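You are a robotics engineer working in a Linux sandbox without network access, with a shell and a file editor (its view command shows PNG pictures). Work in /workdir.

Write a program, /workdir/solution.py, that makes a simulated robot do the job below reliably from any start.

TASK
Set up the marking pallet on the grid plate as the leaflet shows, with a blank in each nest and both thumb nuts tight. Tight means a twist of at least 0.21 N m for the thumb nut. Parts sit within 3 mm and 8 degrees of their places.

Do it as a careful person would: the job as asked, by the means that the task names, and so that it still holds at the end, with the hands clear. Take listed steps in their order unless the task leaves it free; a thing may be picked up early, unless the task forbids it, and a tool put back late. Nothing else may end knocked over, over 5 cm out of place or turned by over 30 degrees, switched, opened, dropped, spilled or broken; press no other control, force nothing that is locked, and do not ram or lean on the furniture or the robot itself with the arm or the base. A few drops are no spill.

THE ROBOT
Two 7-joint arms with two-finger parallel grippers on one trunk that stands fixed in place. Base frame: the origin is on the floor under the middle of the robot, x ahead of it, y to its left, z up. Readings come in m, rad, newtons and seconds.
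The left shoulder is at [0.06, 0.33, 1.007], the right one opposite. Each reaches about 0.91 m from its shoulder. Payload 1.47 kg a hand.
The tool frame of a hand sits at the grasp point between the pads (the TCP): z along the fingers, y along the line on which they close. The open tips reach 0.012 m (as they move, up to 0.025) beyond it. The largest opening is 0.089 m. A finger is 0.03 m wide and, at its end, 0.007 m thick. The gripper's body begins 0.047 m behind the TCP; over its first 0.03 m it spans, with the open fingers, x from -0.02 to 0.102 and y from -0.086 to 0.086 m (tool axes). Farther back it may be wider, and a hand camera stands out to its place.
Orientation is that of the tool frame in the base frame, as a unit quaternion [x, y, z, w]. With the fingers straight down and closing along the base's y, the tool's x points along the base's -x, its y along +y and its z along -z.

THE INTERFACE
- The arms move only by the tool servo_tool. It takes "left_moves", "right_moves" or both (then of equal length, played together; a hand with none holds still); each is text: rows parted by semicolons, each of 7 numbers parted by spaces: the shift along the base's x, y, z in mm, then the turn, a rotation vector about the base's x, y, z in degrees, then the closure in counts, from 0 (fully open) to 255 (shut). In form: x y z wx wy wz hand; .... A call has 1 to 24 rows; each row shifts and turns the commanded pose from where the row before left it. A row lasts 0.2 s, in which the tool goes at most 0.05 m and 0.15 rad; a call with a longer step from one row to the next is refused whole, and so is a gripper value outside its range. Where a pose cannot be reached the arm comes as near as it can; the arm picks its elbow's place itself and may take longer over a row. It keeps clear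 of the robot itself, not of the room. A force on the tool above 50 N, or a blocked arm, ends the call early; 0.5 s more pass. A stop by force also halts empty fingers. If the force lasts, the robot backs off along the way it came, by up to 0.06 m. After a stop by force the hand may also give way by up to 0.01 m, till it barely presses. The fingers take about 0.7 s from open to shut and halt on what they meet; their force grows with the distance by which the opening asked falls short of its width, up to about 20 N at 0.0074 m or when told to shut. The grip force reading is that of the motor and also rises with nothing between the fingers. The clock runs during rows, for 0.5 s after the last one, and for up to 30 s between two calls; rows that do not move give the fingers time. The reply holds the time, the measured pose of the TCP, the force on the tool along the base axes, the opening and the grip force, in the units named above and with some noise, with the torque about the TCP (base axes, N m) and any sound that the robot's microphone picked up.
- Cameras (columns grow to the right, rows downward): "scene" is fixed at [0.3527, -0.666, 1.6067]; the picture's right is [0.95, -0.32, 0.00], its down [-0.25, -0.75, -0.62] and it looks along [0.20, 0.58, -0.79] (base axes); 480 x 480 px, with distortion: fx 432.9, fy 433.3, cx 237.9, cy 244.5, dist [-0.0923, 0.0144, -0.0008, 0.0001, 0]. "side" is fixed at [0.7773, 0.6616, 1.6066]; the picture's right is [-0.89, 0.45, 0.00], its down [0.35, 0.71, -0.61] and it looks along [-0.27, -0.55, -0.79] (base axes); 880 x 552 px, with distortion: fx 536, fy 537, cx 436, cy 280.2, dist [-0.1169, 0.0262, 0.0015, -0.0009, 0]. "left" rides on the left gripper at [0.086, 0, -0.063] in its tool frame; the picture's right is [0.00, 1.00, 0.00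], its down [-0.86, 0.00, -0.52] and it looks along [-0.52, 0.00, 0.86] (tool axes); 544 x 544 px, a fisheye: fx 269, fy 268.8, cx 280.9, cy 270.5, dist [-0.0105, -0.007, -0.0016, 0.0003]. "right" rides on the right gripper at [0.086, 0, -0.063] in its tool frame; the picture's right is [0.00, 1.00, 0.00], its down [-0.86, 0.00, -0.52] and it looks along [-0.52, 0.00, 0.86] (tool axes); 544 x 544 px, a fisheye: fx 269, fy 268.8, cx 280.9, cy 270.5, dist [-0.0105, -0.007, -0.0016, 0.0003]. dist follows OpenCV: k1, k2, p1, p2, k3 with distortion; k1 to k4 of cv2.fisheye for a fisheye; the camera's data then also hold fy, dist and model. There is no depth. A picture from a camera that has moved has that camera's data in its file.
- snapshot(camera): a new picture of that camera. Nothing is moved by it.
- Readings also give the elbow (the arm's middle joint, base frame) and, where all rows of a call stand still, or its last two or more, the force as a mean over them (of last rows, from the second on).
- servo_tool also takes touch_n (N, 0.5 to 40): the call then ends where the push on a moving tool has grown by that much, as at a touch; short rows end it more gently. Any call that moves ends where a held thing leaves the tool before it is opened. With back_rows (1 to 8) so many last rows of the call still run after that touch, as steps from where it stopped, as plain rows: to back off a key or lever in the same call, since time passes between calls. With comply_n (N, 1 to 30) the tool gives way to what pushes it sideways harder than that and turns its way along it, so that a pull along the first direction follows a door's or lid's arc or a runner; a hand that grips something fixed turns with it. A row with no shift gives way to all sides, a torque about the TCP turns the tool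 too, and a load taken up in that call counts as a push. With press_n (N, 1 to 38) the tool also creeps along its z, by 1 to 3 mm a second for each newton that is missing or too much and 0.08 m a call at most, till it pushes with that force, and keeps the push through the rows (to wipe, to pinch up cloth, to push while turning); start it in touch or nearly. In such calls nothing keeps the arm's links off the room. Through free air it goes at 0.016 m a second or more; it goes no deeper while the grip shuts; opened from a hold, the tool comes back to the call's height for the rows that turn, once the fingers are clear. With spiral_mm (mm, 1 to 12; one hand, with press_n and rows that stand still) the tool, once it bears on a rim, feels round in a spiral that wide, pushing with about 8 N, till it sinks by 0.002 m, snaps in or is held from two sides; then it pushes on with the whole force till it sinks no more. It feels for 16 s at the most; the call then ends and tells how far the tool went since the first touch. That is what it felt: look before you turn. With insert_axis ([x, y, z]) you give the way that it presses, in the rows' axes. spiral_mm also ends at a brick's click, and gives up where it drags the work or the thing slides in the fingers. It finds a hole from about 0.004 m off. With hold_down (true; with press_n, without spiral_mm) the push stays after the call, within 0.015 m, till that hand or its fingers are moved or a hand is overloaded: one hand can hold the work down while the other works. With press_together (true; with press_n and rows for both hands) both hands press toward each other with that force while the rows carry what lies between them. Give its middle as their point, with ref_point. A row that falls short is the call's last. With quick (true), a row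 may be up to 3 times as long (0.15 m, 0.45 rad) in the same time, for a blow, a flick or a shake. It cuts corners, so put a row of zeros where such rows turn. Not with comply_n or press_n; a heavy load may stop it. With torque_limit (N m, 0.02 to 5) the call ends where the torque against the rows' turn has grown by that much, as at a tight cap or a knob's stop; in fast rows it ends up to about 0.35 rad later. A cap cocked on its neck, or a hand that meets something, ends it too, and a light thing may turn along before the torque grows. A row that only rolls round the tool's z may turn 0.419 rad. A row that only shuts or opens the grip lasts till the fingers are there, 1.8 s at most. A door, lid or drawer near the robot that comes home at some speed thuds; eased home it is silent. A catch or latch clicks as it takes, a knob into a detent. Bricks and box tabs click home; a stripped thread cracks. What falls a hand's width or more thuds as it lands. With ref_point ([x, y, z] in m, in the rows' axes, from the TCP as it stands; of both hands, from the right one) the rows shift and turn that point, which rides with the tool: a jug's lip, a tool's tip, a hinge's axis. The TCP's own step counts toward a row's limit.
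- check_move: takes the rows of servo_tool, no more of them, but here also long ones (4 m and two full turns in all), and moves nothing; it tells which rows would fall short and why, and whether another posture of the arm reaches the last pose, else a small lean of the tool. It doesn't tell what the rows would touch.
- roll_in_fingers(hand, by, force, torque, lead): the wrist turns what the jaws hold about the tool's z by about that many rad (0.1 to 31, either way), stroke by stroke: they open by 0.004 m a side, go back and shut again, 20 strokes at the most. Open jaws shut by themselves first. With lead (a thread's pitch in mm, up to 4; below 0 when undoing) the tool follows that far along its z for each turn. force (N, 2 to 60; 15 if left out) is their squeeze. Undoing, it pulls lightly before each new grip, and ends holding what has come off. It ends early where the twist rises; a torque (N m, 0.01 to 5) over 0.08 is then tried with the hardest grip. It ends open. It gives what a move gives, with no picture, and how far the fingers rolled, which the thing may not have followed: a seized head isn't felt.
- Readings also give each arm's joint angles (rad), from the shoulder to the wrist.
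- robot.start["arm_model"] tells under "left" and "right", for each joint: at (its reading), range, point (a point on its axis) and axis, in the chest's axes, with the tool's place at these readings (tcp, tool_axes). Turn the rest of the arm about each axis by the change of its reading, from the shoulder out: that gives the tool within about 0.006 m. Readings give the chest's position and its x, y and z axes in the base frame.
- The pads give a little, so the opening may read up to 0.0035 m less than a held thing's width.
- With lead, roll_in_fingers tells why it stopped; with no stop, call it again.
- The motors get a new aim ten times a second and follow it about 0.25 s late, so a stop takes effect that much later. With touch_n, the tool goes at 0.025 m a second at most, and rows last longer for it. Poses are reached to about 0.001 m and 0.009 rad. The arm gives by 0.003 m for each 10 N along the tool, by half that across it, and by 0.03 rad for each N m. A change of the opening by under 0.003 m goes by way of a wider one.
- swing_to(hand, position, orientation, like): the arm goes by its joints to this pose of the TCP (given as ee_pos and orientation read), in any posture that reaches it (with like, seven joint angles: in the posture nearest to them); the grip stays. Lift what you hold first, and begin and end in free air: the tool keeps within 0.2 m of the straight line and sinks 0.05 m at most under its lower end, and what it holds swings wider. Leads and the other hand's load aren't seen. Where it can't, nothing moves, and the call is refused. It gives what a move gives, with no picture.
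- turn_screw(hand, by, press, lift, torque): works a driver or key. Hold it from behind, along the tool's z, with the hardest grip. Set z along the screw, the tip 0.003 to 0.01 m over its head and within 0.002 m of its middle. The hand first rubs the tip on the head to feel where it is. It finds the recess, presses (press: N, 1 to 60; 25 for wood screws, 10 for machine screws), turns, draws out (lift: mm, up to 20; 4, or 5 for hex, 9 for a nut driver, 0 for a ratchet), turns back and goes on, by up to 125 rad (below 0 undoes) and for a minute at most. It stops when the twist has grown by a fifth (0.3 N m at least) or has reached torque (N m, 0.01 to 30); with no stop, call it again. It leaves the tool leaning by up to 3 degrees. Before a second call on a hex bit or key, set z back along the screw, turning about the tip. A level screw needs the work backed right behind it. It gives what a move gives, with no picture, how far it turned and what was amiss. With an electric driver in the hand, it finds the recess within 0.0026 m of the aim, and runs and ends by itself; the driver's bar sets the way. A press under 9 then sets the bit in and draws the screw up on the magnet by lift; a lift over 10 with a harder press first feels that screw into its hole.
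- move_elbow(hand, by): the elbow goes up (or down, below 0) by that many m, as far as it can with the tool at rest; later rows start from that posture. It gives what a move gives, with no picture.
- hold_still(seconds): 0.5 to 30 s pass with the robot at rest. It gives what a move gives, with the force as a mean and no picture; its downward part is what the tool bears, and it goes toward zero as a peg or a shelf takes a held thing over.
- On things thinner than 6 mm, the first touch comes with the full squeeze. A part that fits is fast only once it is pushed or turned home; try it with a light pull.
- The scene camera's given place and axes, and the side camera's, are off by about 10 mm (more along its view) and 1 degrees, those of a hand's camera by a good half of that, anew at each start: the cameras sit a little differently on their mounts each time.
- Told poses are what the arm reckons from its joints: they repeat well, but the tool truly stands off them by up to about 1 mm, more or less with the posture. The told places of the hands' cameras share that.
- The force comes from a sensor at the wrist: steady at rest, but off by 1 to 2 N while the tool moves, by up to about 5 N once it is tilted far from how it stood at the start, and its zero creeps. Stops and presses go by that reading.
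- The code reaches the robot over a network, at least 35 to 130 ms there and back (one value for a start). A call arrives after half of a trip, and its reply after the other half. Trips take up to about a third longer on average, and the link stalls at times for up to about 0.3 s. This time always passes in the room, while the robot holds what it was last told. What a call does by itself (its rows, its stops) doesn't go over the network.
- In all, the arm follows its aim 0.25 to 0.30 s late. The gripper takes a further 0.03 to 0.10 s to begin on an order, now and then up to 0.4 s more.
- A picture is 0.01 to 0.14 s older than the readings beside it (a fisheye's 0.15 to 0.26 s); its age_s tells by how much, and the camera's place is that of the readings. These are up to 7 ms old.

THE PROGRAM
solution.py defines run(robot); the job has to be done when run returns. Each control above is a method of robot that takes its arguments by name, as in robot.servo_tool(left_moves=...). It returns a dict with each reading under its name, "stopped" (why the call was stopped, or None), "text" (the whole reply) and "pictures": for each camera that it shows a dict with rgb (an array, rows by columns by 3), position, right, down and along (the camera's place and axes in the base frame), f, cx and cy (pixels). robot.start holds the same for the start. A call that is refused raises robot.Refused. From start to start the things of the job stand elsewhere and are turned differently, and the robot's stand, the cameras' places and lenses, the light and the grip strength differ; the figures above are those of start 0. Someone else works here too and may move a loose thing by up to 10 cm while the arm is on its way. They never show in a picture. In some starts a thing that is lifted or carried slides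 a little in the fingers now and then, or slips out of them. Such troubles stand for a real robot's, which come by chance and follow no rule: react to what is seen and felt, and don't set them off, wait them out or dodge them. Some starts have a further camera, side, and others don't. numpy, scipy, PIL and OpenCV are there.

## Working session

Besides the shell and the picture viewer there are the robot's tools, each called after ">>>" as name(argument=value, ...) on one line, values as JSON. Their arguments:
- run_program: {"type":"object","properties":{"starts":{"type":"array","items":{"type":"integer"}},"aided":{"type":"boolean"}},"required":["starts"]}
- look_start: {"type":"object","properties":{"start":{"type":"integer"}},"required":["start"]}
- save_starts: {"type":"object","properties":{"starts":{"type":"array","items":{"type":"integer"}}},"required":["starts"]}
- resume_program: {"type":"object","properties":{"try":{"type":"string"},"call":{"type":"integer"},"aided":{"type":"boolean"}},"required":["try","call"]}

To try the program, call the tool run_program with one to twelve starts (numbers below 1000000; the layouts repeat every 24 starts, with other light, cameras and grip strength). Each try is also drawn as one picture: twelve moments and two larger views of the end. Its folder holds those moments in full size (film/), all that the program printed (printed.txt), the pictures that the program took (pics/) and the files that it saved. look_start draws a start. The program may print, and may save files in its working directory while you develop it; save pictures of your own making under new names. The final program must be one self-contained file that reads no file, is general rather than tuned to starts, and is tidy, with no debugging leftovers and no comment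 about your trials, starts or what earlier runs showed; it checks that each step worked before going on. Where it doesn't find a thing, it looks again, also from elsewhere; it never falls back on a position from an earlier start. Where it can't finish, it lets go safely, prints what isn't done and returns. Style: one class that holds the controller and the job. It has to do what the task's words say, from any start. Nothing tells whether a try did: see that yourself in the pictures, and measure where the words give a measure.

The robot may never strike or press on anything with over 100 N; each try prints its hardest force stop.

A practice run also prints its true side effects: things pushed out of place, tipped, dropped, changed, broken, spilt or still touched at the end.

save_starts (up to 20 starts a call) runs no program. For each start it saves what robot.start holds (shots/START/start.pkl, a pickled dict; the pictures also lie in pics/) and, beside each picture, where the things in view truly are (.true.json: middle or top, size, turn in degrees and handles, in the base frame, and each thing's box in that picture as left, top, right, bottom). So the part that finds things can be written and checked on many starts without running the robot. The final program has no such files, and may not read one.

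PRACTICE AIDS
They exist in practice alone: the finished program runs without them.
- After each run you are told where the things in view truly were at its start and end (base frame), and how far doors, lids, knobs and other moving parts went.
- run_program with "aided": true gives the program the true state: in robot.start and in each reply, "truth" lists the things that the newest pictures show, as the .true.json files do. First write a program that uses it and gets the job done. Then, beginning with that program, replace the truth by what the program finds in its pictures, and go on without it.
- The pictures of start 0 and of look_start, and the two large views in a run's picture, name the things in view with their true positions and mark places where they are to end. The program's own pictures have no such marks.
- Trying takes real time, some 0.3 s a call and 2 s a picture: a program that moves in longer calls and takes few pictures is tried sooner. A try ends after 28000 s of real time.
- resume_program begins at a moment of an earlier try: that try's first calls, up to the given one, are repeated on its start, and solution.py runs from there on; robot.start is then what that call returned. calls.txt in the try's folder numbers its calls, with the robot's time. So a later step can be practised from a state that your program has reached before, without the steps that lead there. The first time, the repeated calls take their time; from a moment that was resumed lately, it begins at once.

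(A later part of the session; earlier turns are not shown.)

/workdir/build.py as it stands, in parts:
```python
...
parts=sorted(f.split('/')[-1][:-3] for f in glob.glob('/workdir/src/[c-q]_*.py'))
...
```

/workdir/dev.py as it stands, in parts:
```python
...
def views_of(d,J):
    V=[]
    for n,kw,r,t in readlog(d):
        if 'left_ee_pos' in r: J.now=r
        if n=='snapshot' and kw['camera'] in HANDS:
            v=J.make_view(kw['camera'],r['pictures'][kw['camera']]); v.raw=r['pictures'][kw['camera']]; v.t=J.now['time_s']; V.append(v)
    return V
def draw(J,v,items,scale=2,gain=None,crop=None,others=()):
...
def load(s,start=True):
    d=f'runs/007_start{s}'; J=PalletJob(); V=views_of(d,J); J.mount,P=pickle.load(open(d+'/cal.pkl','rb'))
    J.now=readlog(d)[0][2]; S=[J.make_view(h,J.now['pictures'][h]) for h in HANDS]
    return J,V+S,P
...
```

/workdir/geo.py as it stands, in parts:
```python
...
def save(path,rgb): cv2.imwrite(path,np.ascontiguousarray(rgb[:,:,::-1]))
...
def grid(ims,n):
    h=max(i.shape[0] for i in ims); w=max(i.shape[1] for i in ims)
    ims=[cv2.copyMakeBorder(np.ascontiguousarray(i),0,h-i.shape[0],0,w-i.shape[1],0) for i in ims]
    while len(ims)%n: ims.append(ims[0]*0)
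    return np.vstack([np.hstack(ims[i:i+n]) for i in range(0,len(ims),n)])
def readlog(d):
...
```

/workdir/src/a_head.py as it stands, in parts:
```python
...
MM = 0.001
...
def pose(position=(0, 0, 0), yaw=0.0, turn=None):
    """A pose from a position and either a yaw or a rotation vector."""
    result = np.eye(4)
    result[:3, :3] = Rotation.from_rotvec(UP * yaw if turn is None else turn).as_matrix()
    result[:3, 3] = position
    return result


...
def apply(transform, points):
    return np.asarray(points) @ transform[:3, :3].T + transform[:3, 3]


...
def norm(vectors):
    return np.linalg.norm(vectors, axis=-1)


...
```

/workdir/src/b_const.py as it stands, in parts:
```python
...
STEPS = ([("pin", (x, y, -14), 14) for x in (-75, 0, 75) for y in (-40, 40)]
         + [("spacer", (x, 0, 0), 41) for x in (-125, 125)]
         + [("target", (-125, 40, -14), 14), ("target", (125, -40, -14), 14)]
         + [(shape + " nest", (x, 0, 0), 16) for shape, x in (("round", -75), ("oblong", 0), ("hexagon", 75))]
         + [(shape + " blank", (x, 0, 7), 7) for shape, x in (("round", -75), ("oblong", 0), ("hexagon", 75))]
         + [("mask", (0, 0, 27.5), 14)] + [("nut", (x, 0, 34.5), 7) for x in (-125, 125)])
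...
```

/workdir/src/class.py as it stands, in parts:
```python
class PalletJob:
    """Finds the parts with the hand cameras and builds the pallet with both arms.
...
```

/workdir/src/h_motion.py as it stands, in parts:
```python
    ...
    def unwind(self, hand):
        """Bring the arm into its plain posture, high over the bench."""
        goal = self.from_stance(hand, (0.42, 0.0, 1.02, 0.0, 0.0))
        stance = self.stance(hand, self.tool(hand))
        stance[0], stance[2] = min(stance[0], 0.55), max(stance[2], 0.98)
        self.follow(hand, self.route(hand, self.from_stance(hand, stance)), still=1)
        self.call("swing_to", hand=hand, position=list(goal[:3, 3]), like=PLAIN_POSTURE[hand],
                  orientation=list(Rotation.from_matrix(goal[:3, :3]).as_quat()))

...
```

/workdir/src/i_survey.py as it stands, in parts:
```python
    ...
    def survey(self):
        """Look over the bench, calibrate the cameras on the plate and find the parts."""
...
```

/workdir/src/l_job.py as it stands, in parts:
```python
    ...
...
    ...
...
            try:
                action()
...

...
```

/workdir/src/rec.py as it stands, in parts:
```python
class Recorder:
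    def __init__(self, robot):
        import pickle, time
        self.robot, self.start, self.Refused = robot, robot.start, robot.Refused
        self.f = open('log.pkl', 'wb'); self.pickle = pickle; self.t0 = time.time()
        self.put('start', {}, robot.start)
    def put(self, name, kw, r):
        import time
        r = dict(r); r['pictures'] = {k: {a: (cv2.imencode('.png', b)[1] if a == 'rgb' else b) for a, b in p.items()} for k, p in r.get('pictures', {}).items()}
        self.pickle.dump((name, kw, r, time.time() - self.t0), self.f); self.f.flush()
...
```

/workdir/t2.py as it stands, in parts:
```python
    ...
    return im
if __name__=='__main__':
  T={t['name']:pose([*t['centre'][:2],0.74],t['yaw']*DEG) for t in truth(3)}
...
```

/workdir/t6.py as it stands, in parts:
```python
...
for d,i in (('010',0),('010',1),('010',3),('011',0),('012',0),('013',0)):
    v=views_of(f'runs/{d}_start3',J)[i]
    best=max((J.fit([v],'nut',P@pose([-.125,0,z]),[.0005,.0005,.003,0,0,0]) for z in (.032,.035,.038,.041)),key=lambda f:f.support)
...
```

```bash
            self.note("  press", round((before - goal[2, 3]) / MM, 1), (self.tool(hand) - goal)[:3, 3] / MM, "F", np.array(self.now[hand + "_wrist_force"]))  # dev
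            if left < SEAT_TOLERANCE and (bearing or left < -SEAT_TOLERANCE):
                return True
            if bearing and before - self.tool(hand)[2, 3] < MM:
                if not spirals:
                    break
                spirals -= 1
                self.follow(hand, [], still=4, press_n=PRESS, insert_axis=[0, 0, -1], spiral_mm=2.5)
                self.note("  spiral", (self.tool(hand) - goal)[:3, 3] / MM, self.now["text"].split("\n")[-1][:200], self.now["stopped"])  # dev
        return False

    def put_in(self):
        """Bring the load to its seat, put it in and look whether it sits there."""
        load, part, hand = self.load, self.load.part, self.load.hand
        end = self.carry(self.seat_end(part))
        if end:
            seat = inverse(self.plate.pose) @ end.pose
            self.note("PUT", part.kind, "tilt/twist", self.stance(hand, end.tool)[:2:-1] / DEG, "gap", end.gap, "joints", np.array(self.now[hand + "_joint angles"]))  # dev
            goal = self.aim(self.snapshot(hand), seat)
        if not end or goal is None:
            load.stage = KINDS[part.kind].attitudes[:1]
            raise RuntimeError("it has to be gripped anew")
        self.follow(hand, [pose(UP * (part.travel + 0.006)) @ goal], step=0.02, still=2)
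        if not (self.screw_on(goal) if part.kind == "nut" else self.press_home(hand, goal, part.travel)):
            self.rise(hand, max(goal[2, 3] + self.hover(part) - self.tool(hand)[2, 3], 0.015))
            load.misses += 1
            if load.misses > 1:
                load.stage = KINDS[part.kind].attitudes[:1]
            raise RuntimeError("it did not go in")
        self.let_go(end.gap)
        if not self.seems_seated(part, [self.snapshot(hand)]):
            self.lose(part, end.pose[:3, 3])
            raise RuntimeError("it is not seen in its seat")
        self.record_seated(part)
E
cat > src/k_nut.py <<'E'

    # ------------------------------------------------------------------ the thumb nuts

    def stroke_range(self, hand, tool_at, opening):
        """How far the hand can turn each way round a stud, within reach and clear of everything."""
        room, points, limits = self.room(), self.hand_shape(opening).points, []
        for step in (-0.1, 0.1):
            angle = 0.0
            while (abs(self.stance(hand, tool_at(angle + step, 0))[3]) < 125 * DEG and abs(angle) < 4
                   and self.stretch(hand, tool_at(angle + step, 0)) < STRETCH - 0.003
                   and self.crowding(room, apply(tool_at(angle + step, 0), points)) < 3):
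                angle += step
            limits.append(angle)
        return limits

    def comes_off(self, hand):
        """Whether the nut follows a light pull, as one that is not on the thread does."""
        self.follow(hand, [], still=3)
        start, before = self.tool(hand), self.upward_force(hand)
        self.follow(hand, [pose(UP * 0.003) @ start], step=0.001, still=3)
        pull = before - self.upward_force(hand)
        self.note("  pull", round(pull, 1), (self.tool(hand) - start)[:3, 3] / MM)  # dev
        self.send("servo_tool", hand, [(0, 0, -3, 0, 0, 0)])
        return pull < 1.5

    def screw_on(self, goal):
        """Set the held nut on its stud and turn it, stroke by stroke, until it is tight."""
        load, hand = self.load, self.load.hand
        self.follow(hand, [pose(UP * (NUT_RUN - 0.005)) @ goal], step=0.0015, touch_n=3)
        start, wide = self.tool(hand), load.width + 0.008
        self.note("  touch", (start - goal)[:3, 3] / MM)  # dev
        axis, run = (start @ load.held)[:3, 3], start[2, 3] - goal[2, 3]
        if run > NUT_RUN + 0.003:
            return False
        pace = 0.4 if start[2, 2] < -0.999 else 0.14

        def tool_at(angle, turned):
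            return pose(axis - UP * min(0.5 * MM + turned * THREAD_PITCH / (2 * np.pi), run), angle) @ pose(-axis) @ start

        def turn(first, last, turned, gain, step, **options):
            shares = np.linspace(0, 1, int(abs(last - first) / step) + 2)[1:]
            path = [tool_at(first + share * (last - first), turned + share * gain) for share in shares]
            stopped = self.follow(hand, path, turn=0.419 if pace > 0.15 else 0.149, **options)
            return stopped, last + wrap(yaw_of(self.tool(hand) @ inverse(start)) - last)

        low, high = self.stroke_range(hand, tool_at, wide)
        self.note("  range", low, high)  # dev
        angle, turned, firm, tested = 0.0, 0.0, 0, False
        while turned < MOST_TURNING and high - low > 0.3:
            limit = TIGHT if turned < 0.8 * MOST_TURNING else JUST_TIGHT
            slow = firm or run - turned * THREAD_PITCH / (2 * np.pi) < 0
            last = max(low, angle - 1.2) if slow else low
            stopped, reached = turn(angle, last, turned, angle - last, 0.08 if slow else 0.75 * pace, torque_limit=limit)
            turned += angle - reached
            firm = firm + 1 if stopped and "torque" in stopped else 0
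            self.note("  stroke", round(turned, 1), (self.tool(hand) - goal)[:3, 3] / MM, "F", np.array(self.now[hand + "_wrist_force"]), "M", self.now[hand + "_wrist_torque"][2], "o", self.now[hand + "_opening"], (stopped or "")[:70])  # dev
            if firm >= 2:
                return turned > 0.5 * NUT_RUN / THREAD_PITCH * 2 * np.pi
            if turned > 7 and not tested:
                tested = True
                if self.comes_off(hand):
                    return False
            self.move_fingers(hand, wide)
            angle = turn(reached, min(high, reached + 1.2) if firm or slow else high, turned, 0.0, pace)[1]
            self.move_fingers(hand, 0.0)
        raise LookupError("it did not get tight")
E
cat > src/l_job.py <<'E'

    # ------------------------------------------------------------------ the job

    def install(self, part):
        """Get one part into its seat, from whatever state each attempt leaves it in."""
        for _ in range(MOST_ATTEMPTS):
            try:
                if not self.load and part.pose is None:
                    self.find_again(part)
                if not self.load and not part.seated:
                    self.pick(part)
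                if self.load:
                    self.set_down() if self.load.stage else self.put_in()
            except (RuntimeError, self.robot.Refused) as trouble:
                print(f"{part.kind}: {trouble}.")
            if part.seated:
                return
        raise LookupError("too many attempts failed")

    def withdraw(self):
        """Set down whatever is held and take the hand away."""
        for action in (lambda: self.load and self.set_down(), lambda: self.busy and self.park(self.busy)):
            try:
                action()
            except (RuntimeError, LookupError, self.robot.Refused) as trouble:
                print(f"While withdrawing: {trouble}.")

    def run(self):
        done = 0
        try:
            self.survey()
            for name, place, depth in STEPS:
                seat = pose(MM * np.array(place))
                spare = [part for part in self.parts if part.kind == name and not part.seated]
                target = apply(self.plate.pose, seat[:3, 3])
                part = min(spare, key=lambda part: np.inf if part.pose is None else norm(part.pose[:3, 3] - target))
                part.seat, part.travel = seat, depth * MM
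                self.install(part)
                done += 1
        except (RuntimeError, LookupError, self.robot.Refused) as trouble:
            print(f"Stopped at the {STEPS[done][0]}: {trouble}. Not done: {', '.join(step[0] for step in STEPS[done:])}.")
        self.withdraw()
        if done == len(STEPS):
            print("The pallet is set up and both thumb nuts are tight.")
E
python - <<'E'
p='/workdir/src/b_const.py'; s=open(p).read()
s=s.replace("two_sided=True, falls=()):","two_sided=True, falls=(), merit=0.45):")
s=s.replace("as rotation vectors in degrees.\n","as rotation vectors in degrees.  merit is the likeness that a find must have.\n")
s=s.replace("middle=UP * corners[:, 2].max() / 2)","middle=UP * corners[:, 2].max() / 2, merit=merit)")
s=s.replace("grips=[(0, 10, 0, 1.5, 28.5)], falls=ON_ITS_SIDE)","grips=[(0, 10, 0, 1.5, 28.5)], falls=ON_ITS_SIDE,\n                merit=0.25)")
s=s.replace("WIDE_REACH = (8, 6, 4, 3, 2, 1.5)\n","WIDE_REACH, NEAR_REACH = (8, 6, 4, 3, 2, 1.5), (4, 3, 2, 1.5)\n")
s=s.replace('("nut", (x, 0, 41), 1)','("nut", (x, 0, 34.5), 7)')
s+='''SEARCH_ORDER = ("mask", "round nest", "oblong nest", "hexagon nest", "round blank", "oblong blank", "hexagon blank",
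                "target", "spacer", "nut", "pin")
# Where the hands look from at first: x, y, z and the tilt in degrees.
SURVEY_POSES = {hand: ((0.46, inner, 0.91, 8), (0.66, inner, 0.89, 38), (0.68, outer, 0.89, 38), (0.48, outer, 0.91, 8))
                for hand, inner, outer in (("right", -0.10, -0.36), ("left", 0.16, 0.44))}
LINE_OF_SIGHT = np.array([-0.27, 0, 1])
PARKING = (0.42, 0.56, 0.98)
PLAIN_POSTURE = {"right": [1.0, -0.4, -1.0, 2.1, -0.3, 1.3, 0.2], "left": [1.0, -0.4, -1.0, 2.1, -0.3, 1.3, 0.2]}
MOST_ROWS = 24
TRAVEL_ASIDE, TRAVEL_ABOVE = 20, 0.012
GRIP_TOLERANCE = 0.0058
PRESS = 10
SEAT_TOLERANCE = 0.002
THREAD_PITCH, NUT_RUN = 1.25 * MM, 7 * MM
MOST_TURNING = 56
TIGHT, JUST_TIGHT = 0.26, 0.23
MOST_ATTEMPTS = 14
'''
open(p,'w').write(s)
p='/workdir/src/g_s_plan.py'; s=open(p).read()
s=s.replace("""        efforts = [end.costs + np.maximum(self.effort(hand, tool), self.effort(hand, pose(UP * end.hover) @ tool))
                   for end, tool in zip(ends, tools)]
""","""        efforts = [end.costs + np.max([self.effort(hand, shift @ tool, end.steepest) for shift in end.shifts], 0)
                   for end, tool in zip(ends, tools)]
""")
s=s.replace("def effort(self, hand, tools):","def effort(self, hand, tools, steepest=66):")
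s=s.replace("(tilt > -38 * DEG) & (tilt < 66 * DEG)","(tilt > -38 * DEG) & (np.abs(tilt) < steepest * DEG)")
a=s.index('    def pick_end('); 
s=s[:a]+'''    def end(self, part, poses, costs=0.0, gaps=RELEASE_GAPS, itself=(), steepest=66):
        """One end of a move: a part's possible poses there, their costs and what the hand needs round them."""
        return Record(poses=np.reshape(poses, (-1, 4, 4)), costs=np.array(costs), gaps=gaps, itself=list(itself),
                      steepest=steepest, shifts=[np.eye(4), pose(UP * self.hover(part))])

    def pick_end(self, part, skews=(0,)):
        """The poses in which to take a part; with a skew, the closing fingers swing it round on the bench."""
        poses, costs = [], []
        for skew, pivot, turn in product(skews, (0, -0.03, 0.03), self.likenesses(part.kind)):
            if skew or not pivot:
                poses.append(part.pose @ pose((0, pivot, 0), skew * DEG) @ pose((0, -pivot, 0)) @ turn)
                costs.append(abs(skew) / 15)
        return self.end(part, poses, costs, (0.036,) if any(skews) else PICK_GAPS, [(self.height_map([part]) + MM, np.inf)])

    def seat_end(self, part, steepest=66):
        """The poses of a part in its seat; for a nut, the hand must also be able to turn there."""
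        seat = self.plate.pose @ part.seat
        end = self.end(part, seat @ self.likenesses(part.kind), steepest=steepest)
        if part.kind == "nut":
            end.shifts += [seat @ pose(yaw=swing) @ inverse(seat) for swing in (-0.5, 0.5)]
        return end

    def bench_end(self, part, near, attitudes):
        """Places to set a part down in between; a lying part should point its foot away from the arm."""
        poses, costs = [], []
        flips = [turn for turn in self.likenesses(part.kind) if turn[0, 0] > 0.999]
        for (spot, cost), attitude, flip in product(self.free_spots(part, near), attitudes, flips):
            for yaw in np.arange(0, 2 * np.pi, 30 * DEG):
                poses.append(self.resting(part.kind, attitude @ flip, spot, yaw, BENCH))
                away = spot - self.shoulder[self.finisher(part)][:2]
                costs.append(cost + 2 * poses[-1][:2, 2] @ away / norm(away))
        return self.end(part, poses, costs)

    @staticmethod
    def hover(part):
        """How far above its place a part is looked at, before it is picked up and before it is put in."""
        return max(0.045, part.travel + 0.015)

    def plan(self, part):
        """The best next move for a part: straight to its seat, or else by way of the bench."""
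        grips, room, start = self.grips(part), self.room(part), self.pick_end(part)
        upright, lying = KINDS[part.kind].attitudes[:1], KINDS[part.kind].attitudes[1:2]
        steepest = 5 if part.kind == "nut" else 37
        options = [(start, None, steepest), (start, upright, None), (start, None, 66), (start, lying, None)]
        if part.staged:
            options.insert(1, options.pop(2))
        if "nest" in part.kind:
            options.insert(3, (self.pick_end(part, SKEWS), upright, None))
        for start, stage, steepest in options:
            end = self.bench_end(part, part.pose[:3, 3], stage) if stage else self.seat_end(part, steepest)
            moves = [self.choose(hand, grips, [start, end], room) for hand in HANDS if len(end.poses)]
            if any(moves):
                move = min(filter(None, moves), key=lambda move: move.cost + 0.3 * (move.hand != self.busy))
                move.stage = stage
                return move
        return None
'''
open(p,'w').write(s)
p='/workdir/src/j_work.py'; s=open(p).read()
s=s.replace("pose(UP * end.hover) @ move","pose(UP * self.hover(load.part)) @ move"); open(p,'w').write(s)
p='/workdir/src/rec.py'; s=open(p).read()
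s+='''

import pickle, os
np.set_printoptions(suppress=True, precision=1, linewidth=250, legacy="1.25")
def note(self, *words, view=None, **data):
    print(f"{self.now['time_s']:4.0f}", *words, flush=True)
    if view is not None:
        with open("trace.pkl", "ab") as f:
            pickle.dump(dict(data, tag=words[0].strip(), t=self.now["time_s"], tool=view.tool, hand=view.hand, mount=self.mount,
                             things=[(t.kind, t.pose) for t in self.things()]), f)
PalletJob.note = note
'''
open(p,'w').write(s)
E
cat > x/full.py <<'E'


def run(robot):
    import traceback
    J = PalletJob(Recorder(robot))
    try: J.run()
    except Exception: traceback.print_exc(); print(traceback.format_exc())
    print("END", J.now["time_s"])
E
cat > build.py <<'E'
import sys,glob
r=lambda n:open(f'/workdir/src/{n}.py').read()
parts=sorted(f.split('/')[-1][:-3] for f in glob.glob('/workdir/src/[c-q]_*.py'))
s=r('a_head')+r('b_const').rstrip('\n')+'\n\n\n'+r('class')+''.join(r(p) for p in parts).rstrip('\n')+'\n'
if len(sys.argv)>1: s+=r('rec')+open(sys.argv[1]).read()
else: s=''.join(l for l in s.splitlines(True) if not l.rstrip().endswith('# dev'))+'\n\ndef run(robot):\n    PalletJob(robot).run()\n'
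open('/workdir/solution.py','w').write(s); compile(s,'solution.py','exec'); print(len(s.split('\n')),'lines')
E
python build.py x/full.py; python - <<'E'
from geo import *
for s in (3,8):
  L=readlog(f'runs/007_start{s}'); 
  for n,kw,r,t in L:
    if n=='snapshot': print(kw['camera'],last[kw['camera']+'_ee_pos'],last[kw['camera']+'_joint angles'])
    if 'left_ee_pos' in r: last=r
  break
E
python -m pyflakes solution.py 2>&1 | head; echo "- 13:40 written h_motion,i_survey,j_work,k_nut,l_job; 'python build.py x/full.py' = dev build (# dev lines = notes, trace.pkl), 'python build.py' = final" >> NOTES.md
```

```text
1460 lines
right [0.4601, -0.0998, 0.9106] [1.114, -0.059, -0.586, 2.311, -0.052, 0.738, 0.04]
right [0.6601, -0.1004, 0.8903] [0.721, 0.414, -0.298, 2.037, 0.712, 0.072, -0.579]
right [0.6798, -0.3599, 0.8903] [0.375, 0.363, -0.339, 2.112, 0.855, 0.035, -0.695]
right [0.4799, -0.3603, 0.91] [0.846, -0.291, -0.899, 2.442, -0.337, 0.766, 0.248]
left [0.4597, 0.1598, 0.91] [1.133, -0.18, -0.719, 2.4, -0.176, 0.744, 0.133]
left [0.6607, 0.1602, 0.8904] [0.691, 0.374, -0.337, 2.098, 0.841, 0.044, -0.686]
left [0.6801, 0.4395, 0.8891] [0.321, 0.407, -0.422, 2.059, 0.948, 0.08, -0.759]
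left [0.4796, 0.4405, 0.9106] [0.826, -0.283, -1.058, 2.395, -0.36, 0.777, 0.262]
left [0.507, -0.0122, 0.8594] [1.29, 0.55, -0.749, 1.78, 0.436, 0.991, 1.463]
left [0.4875, 0.0483, 0.8594] [1.059, 0.307, -0.504, 2.021, 0.192, 0.86, -0.138]
left [0.5671, 0.0282, 0.8599] [0.78, 0.33, -0.152, 2.229, 0.67, -0.028, -0.555]
left [0.568, 0.1078, 0.8602] [0.44, 0.398, -0.031, 1.836, 0.014, 0.913, -1.763]
right [0.4874, 0.0675, 0.8589] [1.302, 0.592, -0.672, 1.688, 0.421, 1.011, 1.487]
right [0.4669, -0.0119, 0.8601] [1.089, 0.311, -0.454, 2.004, 0.175, 0.864, -0.126]
right [0.5281, 0.0077, 0.8603] [0.778, 0.291, -0.066, 2.29, 0.574, -0.056, -0.49]
right [0.5473, 0.0278, 0.8599] [0.532, 0.559, 0.127, 1.593, -0.084, 0.995, -1.691]
python3.13: No module named pyflakes
```

```bash
cd /workdir; python - <<'E'
p='/workdir/src/l_job.py'; s=open(p).read()
a=s.index('    def run(')
s=s[:a]+'''    def allot_seats(self):
        """Give each of the leaflet's places the nearest part of its kind, and put the parts in that order."""
        spare, self.parts = self.parts, []
        for name, place, depth in STEPS:
            target = apply(self.plate.pose, MM * np.array(place))
            distances = [np.inf if part.kind != name else 9 if part.pose is None else norm(part.pose[:3, 3] - target)
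                         for part in spare]
            part = spare.pop(int(np.argmin(distances)))
            part.seat, part.travel = pose(MM * np.array(place)), depth * MM
            self.parts.append(part)

    def run(self):
        try:
            if not self.parts:  # dev
              self.survey()  # dev
              self.allot_seats()  # dev
            #final self.survey()
            #final self.allot_seats()
            for part in self.parts:
                if part.seated: continue  # dev
                self.checkpoint()  # dev
                self.install(part)
        except (RuntimeError, LookupError, self.robot.Refused) as trouble:
            print(f"Giving up: {trouble}.")
        self.withdraw()
        undone = [part.kind for part in self.parts if not part.seated] if self.parts else ["everything"]
        print("Not done: " + ", ".join(undone) if undone else "The pallet is set up and both thumb nuts are tight.")
'''
open(p,'w').write(s)
p='/workdir/build.py'; s=open(p).read()
s=s.replace("if not l.rstrip().endswith('# dev'))","if not l.rstrip().endswith('# dev')).replace('#final ','')"); open(p,'w').write(s)
p='/workdir/src/b_const.py'; s=open(p).read()
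s=s.replace('PLAIN_POSTURE = {"right": [1.0, -0.4, -1.0, 2.1, -0.3, 1.3, 0.2], "left": [1.0, -0.4, -1.0, 2.1, -0.3, 1.3, 0.2]}','PLAIN_POSTURE = [0.85, -0.4, -0.8, 2.2, -0.3, 1.1, 0.2]'); open(p,'w').write(s)
p='/workdir/src/h_motion.py'; s=open(p).read()
s=s.replace("PLAIN_POSTURE[hand]","PLAIN_POSTURE"); open(p,'w').write(s)
p='/workdir/src/rec.py'; s=open(p).read()
s=s.replace("self.t0 = time.time()","self.t0 = time.time(); self.count = -1").replace("        import time\n        r = dict(r)","        import time\n        self.count += 1; r = dict(r)")
s+='''STATE = ("mount", "closure", "refused", "busy", "plate", "leaflet", "bench", "parts", "load")
def checkpoint(self):
    self.note("== call", self.robot.count)
    pickle.dump(dict({k: getattr(self, k) for k in STATE}, clutter=self.clutter[::4, ::4]), open(f"state_{self.robot.count}.pkl", "wb"))
PalletJob.checkpoint = checkpoint
def dev_run(robot, state=None, first=None):
    import traceback
    if state:
        fake = dict(pickle.load(open(os.path.dirname(state) + "/log.pkl", "rb"))[2]); fake.update(robot.start); robot.start.update(fake)
    J = PalletJob(Recorder(robot))
    if state:
        vars(J).update(pickle.load(open(state, "rb"))); J.clutter = J.clutter.repeat(4, 0).repeat(4, 1)
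    try:
        if first: first(J)
        else: J.run()
    except Exception: print(traceback.format_exc())
    print("END", J.now["time_s"])
'''
open(p,'w').write(s)
open('/workdir/x/full.py','w').write('\n\ndef run(robot):\n    dev_run(robot)\n')
E
python build.py x/full.py; wc -l src/*
```

```text
1483 lines
  103 src/a_head.py
  110 src/b_const.py
  162 src/c_vision.py
   20 src/class.py
   27 src/d_hand.py
   70 src/e_plate.py
  143 src/f_search.py
   98 src/g_room.py
  161 src/g_s_plan.py
  153 src/h_motion.py
  132 src/i_survey.py
  133 src/j_work.py
   66 src/k_nut.py
   54 src/l_job.py
   44 src/rec.py
 1476 total
```

>>> run_program(starts=[3])

```text
start 3: the program ran to its end; ended at 830 s after 500 calls; force stops 0; side effects: none; picture: runs/015_start3/film.png
truly, at the start (base frame, m): grid plate middle [0.524, 0.05, 0.771], turned 116.0 degrees; locating pin middle [0.459, -0.208, 0.755], turned 26.0 degrees; locating pin middle [0.297, -0.132, 0.755], turned 36.0 degrees; locating pin middle [0.274, -0.204, 0.755], turned -158.0 degrees; locating pin middle [0.641, -0.149, 0.755], turned 10.0 degrees; locating pin middle [0.432, -0.254, 0.755], turned -134.0 degrees; locating pin middle [0.293, -0.017, 0.755], turned -54.0 degrees; camera target middle [0.513, -0.275, 0.753], turned -26.0 degrees; camera target middle [0.278, -0.059, 0.753], turned -49.0 degrees; round nest middle [0.588, 0.359, 0.747], turned 58.0 degrees; cylinder cap middle [0.304, 0.393, 0.75], turned -68.0 degrees; oblong nest middle [0.493, 0.502, 0.747], turned 113.0 degrees; spool cover middle [0.719, 0.389, 0.75], turned -156.0 degrees; hexagon nest middle [0.387, 0.471, 0.747], turned 9.0 degrees; gland blank middle [0.477, 0.368, 0.75], turned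 152.0 degrees; marking mask middle [0.351, 0.053, 0.749], turned -93.0 degrees
truly, at the end (base frame, m): grid plate middle [0.524, 0.05, 0.771], turned 116.0 degrees; locating pin middle [0.521, -0.035, 0.761], turned 37.0 degrees; locating pin middle [0.489, 0.032, 0.761], turned 80.0 degrees; locating pin middle [0.455, 0.099, 0.761], turned -42.0 degrees; locating pin middle [0.593, -0.001, 0.761], turned 60.0 degrees; locating pin middle [0.527, 0.135, 0.761], turned -93.0 degrees; locating pin middle [0.561, 0.067, 0.761], turned -42.0 degrees; camera target middle [0.543, -0.08, 0.76], turned 0.0 degrees; camera target middle [0.506, 0.18, 0.76], turned -53.0 degrees; round nest middle [0.557, -0.018, 0.767], turned 116.0 degrees; cylinder cap middle [0.557, -0.019, 0.777], turned -103.0 degrees; oblong nest middle [0.525, 0.05, 0.767], turned 116.0 degrees; spool cover middle [0.526, 0.05, 0.777], turned 116.0 degrees; hexagon nest middle [0.491, 0.117, 0.767], turned -64.0 degrees; gland blank middle [0.492, 0.116, 0.777], turned 176.0 degrees; marking mask middle [0.351, 0.053, 0.749], turned -93.0 degrees
  1.5  0.7  1.1 -0.4]
 471   held [-1.3 -0.8 43.8  0. ] doubt [0.3 0.1 8.6 0. ] support 0.82 105 merit 0.59
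 471   plate [ 0.7 -0.2  0.4 -1. ] support 0.87 383
 471   nest [ 0.3 -0.8 -5.9] support 0.81 261
 476   press 0.9 [ 1.  -0.9  0.8] F [-1.6  1.5 10.3]
 479   seat round blank [ 0.2 -1.1  0. ] support 0.89 65 merit 0.66
 479 == call 278
 479 PICK oblong blank left tilt/twist [ 0.  17.4] cost 1.0 gap 0.016  at [719.5 388.5 740. ]
 487   see oblong blank [ 0.2 -0. ] 2.3 merit 0.75
 492   shut 44.0 miss [-0.1  0.  -0. ] grip 19.7
 499 PUT oblong blank tilt/twist [  0. -33.] gap 0.007 joints [ 1.3  0.6 -0.9  1.9  0.5  1.  -0.9]
 499   held [-0.8  0.2 26.2 -4.1] doubt [ 0.6  0.1 18.4  5.2] support 0.67 110 merit 0.5
 499   plate [ 0.1 -0.  -0.1 -0.5] support 0.85 481
 499   nest [ 1.1 -0.5 -1.8] support 0.85 289
 504   press -0.0 [ 0.2 -0.8 -0.2] F [-3.2  0.7  9.5]
 508   seat oblong blank [0.7 0.4 4.1] support 0.77 91 merit 0.58
 508 == call 294
 508 PICK hexagon blank left tilt/twist [ 0.  -1.6] cost 1.1 gap 0.016  at [477.8 367.3 740. ]
 512   see hexagon blank [-0.4 -0.5] 0.9 merit 0.79
 517   shut 31.9 miss [-0.5 -0.2 -0.4] grip 19.7
 522 PUT hexagon blank tilt/twist [ 0. 52.] gap 0.007 joints [ 1.7  0.6 -1.3  2.1  0.7  1.   0.4]
 522   held [-1.  -0.6 36.4 -1.6] doubt [ 0.4  0.1 13.2  8.1] support 0.86 83 merit 0.59
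 522   plate [-3.  -0.8 -1.1  0.7] support 0.71 404
 522   nest [1.7 0.5 1. ] support 0.71 226
 527   press 1.3 [ 1.3 -0.5  1. ] F [-2.   1.3  8.3]
 531   seat hexagon blank [3.1 0.5 1.7] support 0.72 70 merit 0.65
hexagon blank: it is not seen in its seat.
 540   seat hexagon blank [ 3.3 -0.1  1.9] support 0.56 121 merit 0.67
 544   candidate [494.2 116.9 784. ] up 1.0 0.52 0.55
 544 PICK hexagon blank left tilt/twist [ 0.  -7.5] cost 1.1 gap 0.016  at [494.6 116.4 774. ]
 547   see hexagon blank [-2.1 -1.2] -2.1 merit 0.43
hexagon blank: it is not where it was.
 555   seat hexagon blank [ 3.1  0.1 -1. ] support 0.53 120 merit 0.67
 559   candidate [491.5 116.5 784. ] up 1.0 0.59 0.47
 559 PICK hexagon blank left tilt/twist [ 0.  -7.3] cost 1.1 gap 0.016  at [489.8 116.4 774. ]
 562   see hexagon blank [-3.1  2.6] -0.2 merit 0.34
hexagon blank: it is not where it was.
 570   seat hexagon blank [ 3.6 -0.3 -4.2] support 0.61 121 merit 0.66
 574   candidate [490.9 117.2 784. ] up 1.0 0.48 0.43
 582   seat hexagon blank [ 3.1  0.  -1.4] support 0.6 105 merit 0.63
Giving up: it was not found.
Not done: hexagon blank, mask, nut, nut
END 830.2
```

```bash
cd /workdir; grep -v "== call" runs/015_start3/printed.txt | head -128 | cut -c1-150 | sed 's/  */ /g' | grep -v " shut "
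cat > tr.py <<'E'
from dev import *
def traces(d):
    out=[]
    with open(d+'/trace.pkl','rb') as f:
        while True:
            try: out.append(pickle.load(f))
            except Exception: break
    J=PalletJob(); V=views_of(d,J)
    for t in out:
        t['view']=min((v for v in V if v.hand==t['hand']),key=lambda v:np.abs(v.tool-t['tool']).sum()+1e-7*abs(v.t-t['t']))
        t['things']=[Record(kind=k,pose=p) for k,p in t['things']]
    J.mount=out[-1]['mount']
    return J,[Record(**t) for t in out]
if __name__=='__main__':
    ims=[]
    for spec in sys.argv[3:]:
        d,tags,lo,hi=spec.split(':'); J,T=traces(glob.glob(f'runs/{d}')[0])
        for t in T:
            if t.tag in tags.split(',') and float(lo)<=t.t+.5<=float(hi)+1:
                im=draw(J,t.view,[(t.kind,t.place)],float(sys.argv[1]),crop=int(sys.argv[2]) or None,others=[o for o in t.things if o.kind!=t.kind and t.tag!='held'])
                cv2.putText(im,f'{d[4:]} {t.tag} {t.t:.0f}',(3,14),0,.45,(255,255,0),1); ims.append(im)
    save('v/a.png',grid(ims,max(1,min(len(ims),1650//ims[0].shape[1]))))
E
python tr.py 1.5 0 015_start3:plate:499:523
```

```text
 87 plate [524.2 49.6 760.1] 115.9 sightings 14 stripe 9.3 mounts [array([-2.6, -1. , 2.1]), array([-6.1, 3.2, 5. ])]
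 87 mask [0.71]
 87 round nest [0.75, 0.21]
 87 oblong nest [0.77, 0.2]
 87 hexagon nest [0.61, 0.2]
 87 round blank [0.87]
 87 oblong blank [0.84, 0.33]
 87 hexagon blank [0.83, 0.22]
 87 target [0.7, 0.61, 0.12]
 87 spacer [0.84, 0.8, 0.11]
 87 nut [0.85, 0.8, 0.12]
 87 pin [0.5, 0.48, 0.48, 0.4, 0.37, 0.3, 0.24]
 87 PICK pin right tilt/twist [ 0. -32.3] cost 1.5 gap 0.016 at [ 641.6 -148.5 740. ]
 121 see pin [-0.1 0.2] 0.0 merit 0.39
pin: it slipped out of the fingers.
 138 seat pin [0.3 0.2 0. ] support 0.84 42 merit 0.37
 138 PICK pin right tilt/twist [ 0. -2.] cost 1.5 gap 0.016 at [ 460. -207.7 740. ]
 143 see pin [-0.3 -0.1] 0.0 merit 0.46
 152 PUT pin tilt/twist [ 0. -6.7] gap 0.007 joints [ 1. 0.5 -0.5 1.9 0.3 0.9 -0.1]
 152 held [-0.4 0.1 4.5 0. ] doubt [ 0.5 0.2 14.1 0. ] support 0.8 22 merit 0.19
 152 plate [ 0. -0.1 -0. 0.3] support 0.92 1211
 157 press -0.5 [ 1.1 0.5 -1. ] F [-4.5 -2.2 9.9]
 161 seat pin [0.9 0.2 0. ] support 0.81 28 merit 0.4
 161 PICK pin right tilt/twist [ 0. -38.4] cost 1.7 gap 0.016 at [293.4 -16.3 740. ]
 164 see pin [ 0.4 -0.1] 0.0 merit 0.44
 175 PUT pin tilt/twist [0. 2.4] gap 0.007 joints [ 0.9 0.7 -0.4 1.4 0.3 1. -0.2]
 175 held [ -0.2 0.1 -12.1 0. ] doubt [ 0.4 0.2 12.3 0. ] support 0.89 22 merit 0.22
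 175 plate [-0.5 0.2 -0.2 -1.8] support 0.82 957
 181 press 0.2 [ 1.5 1.1 -0.2] F [-1.7 -1.6 9.5]
 184 seat pin [0.9 0.2 0. ] support 0.86 28 merit 0.41
 184 PICK pin right tilt/twist [ 0. -40.7] cost 1.6 gap 0.016 at [ 297.4 -131.6 740. ]
 189 see pin [0.6 0.6] 0.0 merit 0.44
 198 PUT pin tilt/twist [0. 0.5] gap 0.007 joints [ 1.1 0.5 -0.4 1.9 0.3 0.9 -0.2]
 198 held [-0.4 0.6 -9.9 0. ] doubt [ 0.3 0.1 10.2 0. ] support 0.95 30 merit 0.29
 198 plate [0.4 0.1 0.2 2.8] support 0.87 1329
 204 press 0.0 [ 1.5 1. -0.9] F [-1.6 -2.6 9.6]
 207 seat pin [0.4 0.5 0. ] support 0.83 28 merit 0.44
 207 PICK pin right tilt/twist [ 0. -11.5] cost 1.5 gap 0.016 at [ 432.5 -254. 740. ]
 211 see pin [-0. -0.] 0.0 merit 0.44
 223 PUT pin tilt/twist [ 0. -3.9] gap 0.007 joints [ 1. 0.8 -0.4 1.3 0.3 1.1 -0.1]
 223 held [-0.4 0.5 -0.3 0. ] doubt [ 0.5 0.2 13.6 0. ] support 0.93 20 merit 0.25
 223 plate [-0.5 -0.2 0.1 -2.7] support 0.83 831
 228 press 0.1 [ 1.4 1.1 -0.2] F [-2.6 -3.1 9.9]
 232 seat pin [0.9 0.8 0. ] support 0.83 28 merit 0.42
 232 PICK pin left tilt/twist [ 0. -82.6] cost 2.4 gap 0.016 at [ 274.9 -203.4 740. ]
 247 see pin [-0.7 -1.4] 0.0 merit 0.32
 258 PUT pin tilt/twist [ 0. -4.] gap 0.007 joints [ 1.9 0.7 -1.4 2.2 0.8 1. -0.7]
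 258 held [-0.4 0.2 5.9 0. ] doubt [ 0.3 0.1 10.4 0. ] support 0.91 34 merit 0.35
 258 plate [-0.3 -0.1 -1.2 0.5] support 0.85 873
 264 press -0.2 [ 1. -0.9 -0.8] F [-3.7 -0.3 9.6]
 267 seat pin [0.1 0.3 0. ] support 0.78 27 merit 0.4
 267 PICK spacer left tilt/twist [0. 0.7] cost 1.1 gap 0.016 at [ 533.1 -154.1 740. ]
 272 see spacer [-0.6 -0.3] 0.0 merit 0.8
 281 PUT spacer tilt/twist [ 0. -12.] gap 0.007 joints [ 1.2 1. -1. 1.3 0.8 1.3 -0.6]
 281 held [-0. -0.4 -5.2 0. ] doubt [0.2 0.1 9. 0. ] support 0.91 82 merit 0.63
 281 plate [ 1.3 -0.7 0.4 1.5] support 0.74 448
 288 press -0.4 [ 0.3 -0.3 -0.6] F [-4.2 2.8 9.4]
 291 seat spacer [-0.2 0.6 0. ] support 0.89 63 merit 0.64
 291 PICK spacer right tilt/twist [0. 2.5] cost 0.9 gap 0.016 at [ 550.9 -351.4 740. ]
 301 see spacer [-0.2 -0.3] 0.0 merit 0.49
 314 PUT spacer tilt/twist [0. 5.7] gap 0.007 joints [ 1.1 0.7 -0.3 1.4 0.2 1.1 -0.2]
 314 held [-0.5 0.3 11.2 0. ] doubt [0.2 0.1 7.6 0. ] support 0.92 77 merit 0.53
 314 plate [-0.6 0.2 -0.8 0.3] support 0.75 722
 321 press 0.4 [1. 0.6 0.3] F [-2.4 -2.8 9.9]
 324 seat spacer [0.8 0.7 0. ] support 0.97 75 merit 0.74
 324 PICK target right tilt/twist [ 0. -7.] cost 2.0 gap 0.016 at [ 513.7 -274.4 740. ]
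 329 see target [-0.2 -0.1] 0.0 merit 0.73
 339 PUT target tilt/twist [ 0. -1.4] gap 0.007 joints [ 0.9 0.4 -0.5 1.9 0.3 0.9 -0.2]
 339 held [0.2 0.4 3.2 0. ] doubt [0.2 0.1 7.7 0. ] support 0.79 127 merit 0.6
 339 plate [ 0.8 1.1 0.3 -1.1] support 0.92 891
 343 press 13.0 [0.1 0.3 6.9] F [ 0. -0.9 0. ]
 345 press 6.9 [0.2 0.2 0.8] F [-5.8 -3.4 11.9]
 348 seat target [-0.8 -0.3 0. ] support 0.91 114 merit 0.77
 348 PICK target right tilt/twist [ 0. -6.3] cost 2.1 gap 0.016 at [278.3 -59. 740. ]
 352 see target [0.3 0.2] 0.0 merit 0.75
 363 PUT target tilt/twist [ 0. -8.] gap 0.007 joints [ 1. 0.9 -0.3 1.2 0.2 1.1 0. ]
 363 held [-0. 0.4 -5.8 0. ] doubt [0.1 0.1 7.3 0. ] support 0.76 132 merit 0.59
 363 plate [-1.3 -0.7 0.1 -0.2] support 0.86 597
 368 press 1.0 [0.8 0.9 1.2] F [-3.6 -3.7 11.4]
 371 seat target [-0. 0.2 0. ] support 0.84 119 merit 0.75
 371 PICK round nest left tilt/twist [ 0. -37.1] cost 2.8 gap 0.016 at [588.3 359. 740. ]
 383 see round nest [-0. -0.2] -0.0 merit 0.94
 393 PUT round nest tilt/twist [ 0. 63.2] gap 0.007 joints [ 1.5 1. -1.2 1.6 0.9 1.2 0.6]
 393 held [ 0.3 -0.3 -20.5 0.2] doubt [0. 0.1 1.7 1.2] support 0.66 519 merit 0.73
 393 plate [ 0.1 0.6 -0.2 1.2] support 0.83 706
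 399 press 0.4 [ 0.3 -1. 0.3] F [-1.1 0.7 9.4]
 402 seat round nest [ 0.2 -0.7 0.3] support 0.75 427 merit 0.75
 402 PICK oblong nest left tilt/twist [0. 1.8] cost 0.8 gap 0.016 at [493.1 502. 740. ]
 408 see oblong nest [-0.5 -0.1] 0.0 merit 0.9
 420 PUT oblong nest tilt/twist [ 0. 57.] gap 0.007 joints [ 1.5 0.9 -1.2 1.9 0.9 1.1 0.4]
 420 held [ 0.5 -0.5 2.1 -0.9] doubt [0.1 0. 1.4 1.2] support 0.71 459 merit 0.65
 420 plate [-0. -0.2 -0.2 0.6] support 0.67 581
 425 press 0.4 [ 0.8 -0.6 0.2] F [-4.1 0.9 9.4]
 429 seat oblong nest [ 1.2 -0.4 0.9] support 0.76 401 merit 0.46
 429 PICK hexagon nest left tilt/twist [ 0. 79.4] cost 2.8 gap 0.016 at [387.6 470.9 740. ]
 434 see hexagon nest [-2. 0.3] -0.4 merit 0.65
 446 PUT hexagon nest tilt/twist [ 0. 54.9] gap 0.004 joints [ 1.8 0.8 -1.4 2.2 0.9 1.1 0.3]
 446 held [ -0.4 -0.3 -29.4 0. ] doubt [0. 0.1 1.8 1.4] support 0.62 509 merit 0.66
 446 plate [-0.2 0.2 -0.8 -0.2] support 0.89 344
 451 press 1.0 [ 0.8 -0.6 0.9] F [-1. 0.8 7.8]
 455 seat hexagon nest [ 0.4 -0.1 -7.5] support 0.63 420 merit 0.53
 455 PICK round blank left tilt/twist [ 0. -13.8] cost 2.9 gap 0.016 at [304.8 391.7 740. ]
 460 see round blank [-1.1 0.8] 0.0 merit 0.85
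 471 PUT round blank tilt/twist [0. 0.9] gap 0.007 joints [ 1.3 0.8 -0.9 1.5 0.7 1.1 -0.4]
 471 held [-1.3 -0.8 43.8 0. ] doubt [0.3 0.1 8.6 0. ] support 0.82 105 merit 0.59
 471 plate [ 0.7 -0.2 0.4 -1. ] support 0.87 383
 471 nest [ 0.3 -0.8 -5.9] support 0.81 261
 476 press 0.9 [ 1. -0.9 0.8] F [-1.6 1.5 10.3]
 479 seat round blank [ 0.2 -1.1 0. ] support 0.89 65 merit 0.66
 479 PICK oblong blank left tilt/twist [ 0. 17.4] cost 1.0 gap 0.016 at [719.5 388.5 740. ]
 487 see oblong blank [ 0.2 -0. ] 2.3 merit 0.75
 499 PUT oblong blank tilt/twist [ 0. -33.] gap 0.007 joints [ 1.3 0.6 -0.9 1.9 0.5 1. -0.9]
 499 held [-0.8 0.2 26.2 -4.1] doubt [ 0.6 0.1 18.4 5.2] support 0.67 110 merit 0.5
```

View /workdir/v/a.png

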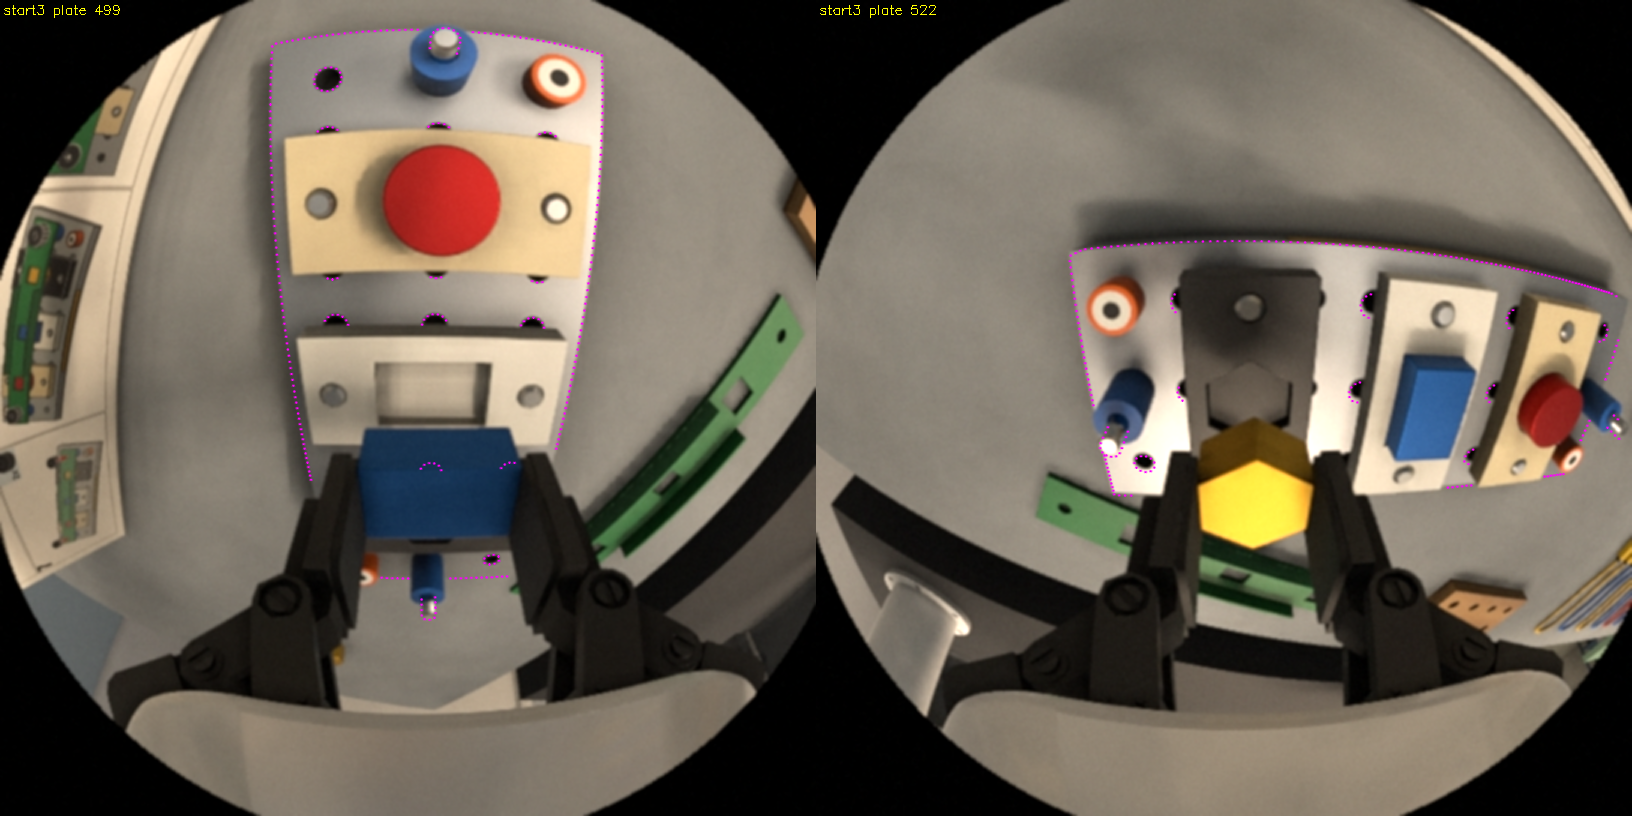

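```bash
cd /workdir; python - <<'E'
from geo import *
import collections
L=readlog('runs/015_start3'); T=collections.defaultdict(list); ts=0
for a,b in zip(L,L[1:]):
    ds=b[2].get('time_s',ts)-ts; ts+=ds; T[b[0]].append((b[3]-a[3],ds))
for k,v in T.items(): v=np.array(v); print(k,len(v),'real',v[:,0].sum().round(),'median',np.median(v[:,0]).round(2),'sim',v[:,1].sum().round())
print([(round(r.get('time_s',0)),round(t)) for n,kw,r,t in L[::40]])
for n,kw,r,t in L:
    if r.get('stopped') and 'left the' in r['stopped']: print(r['time_s'],r['stopped'],len(kw['right_moves'].split(';')),r['right_ee_pos'],r['text'][-200:])
E
sed -n 14,17p runs/015_start3/printed.txt; grep -c . runs/015_start3/calls.txt; grep "== call" runs/015_start3/printed.txt | tail -3; sed -n 292,296p runs/015_start3/calls.txt
```

```text
check_move 120 real 288.0 median 1.67 sim 0.0
servo_tool 257 real 1071.0 median 3.66 sim 830.0
snapshot 123 real 223.0 median 1.72 sim 0.0
[(0, 0), (0, 118), (157, 304), (217, 413), (286, 507), (352, 593), (420, 724), (486, 909), (547, 1072), (0, 1176), (0, 1302), (738, 1419), (799, 1525)]
  87 PICK pin right tilt/twist [  0.  -32.3] cost 1.5 gap 0.016  at [ 641.6 -148.5  740. ]
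 121   see pin [-0.1  0.2] 0.0 merit 0.39
 126   shut 9.9 miss [ 0.6 -0.3 -0.3] grip 19.7
pin: it slipped out of the fingers.
500
 455 == call 263
 479 == call 278
 508 == call 294
292 506.4 s servo_tool
293 508.1 s servo_tool
294 508.2 s snapshot
295 509.1 s check_move
296 512.5 s servo_tool
```

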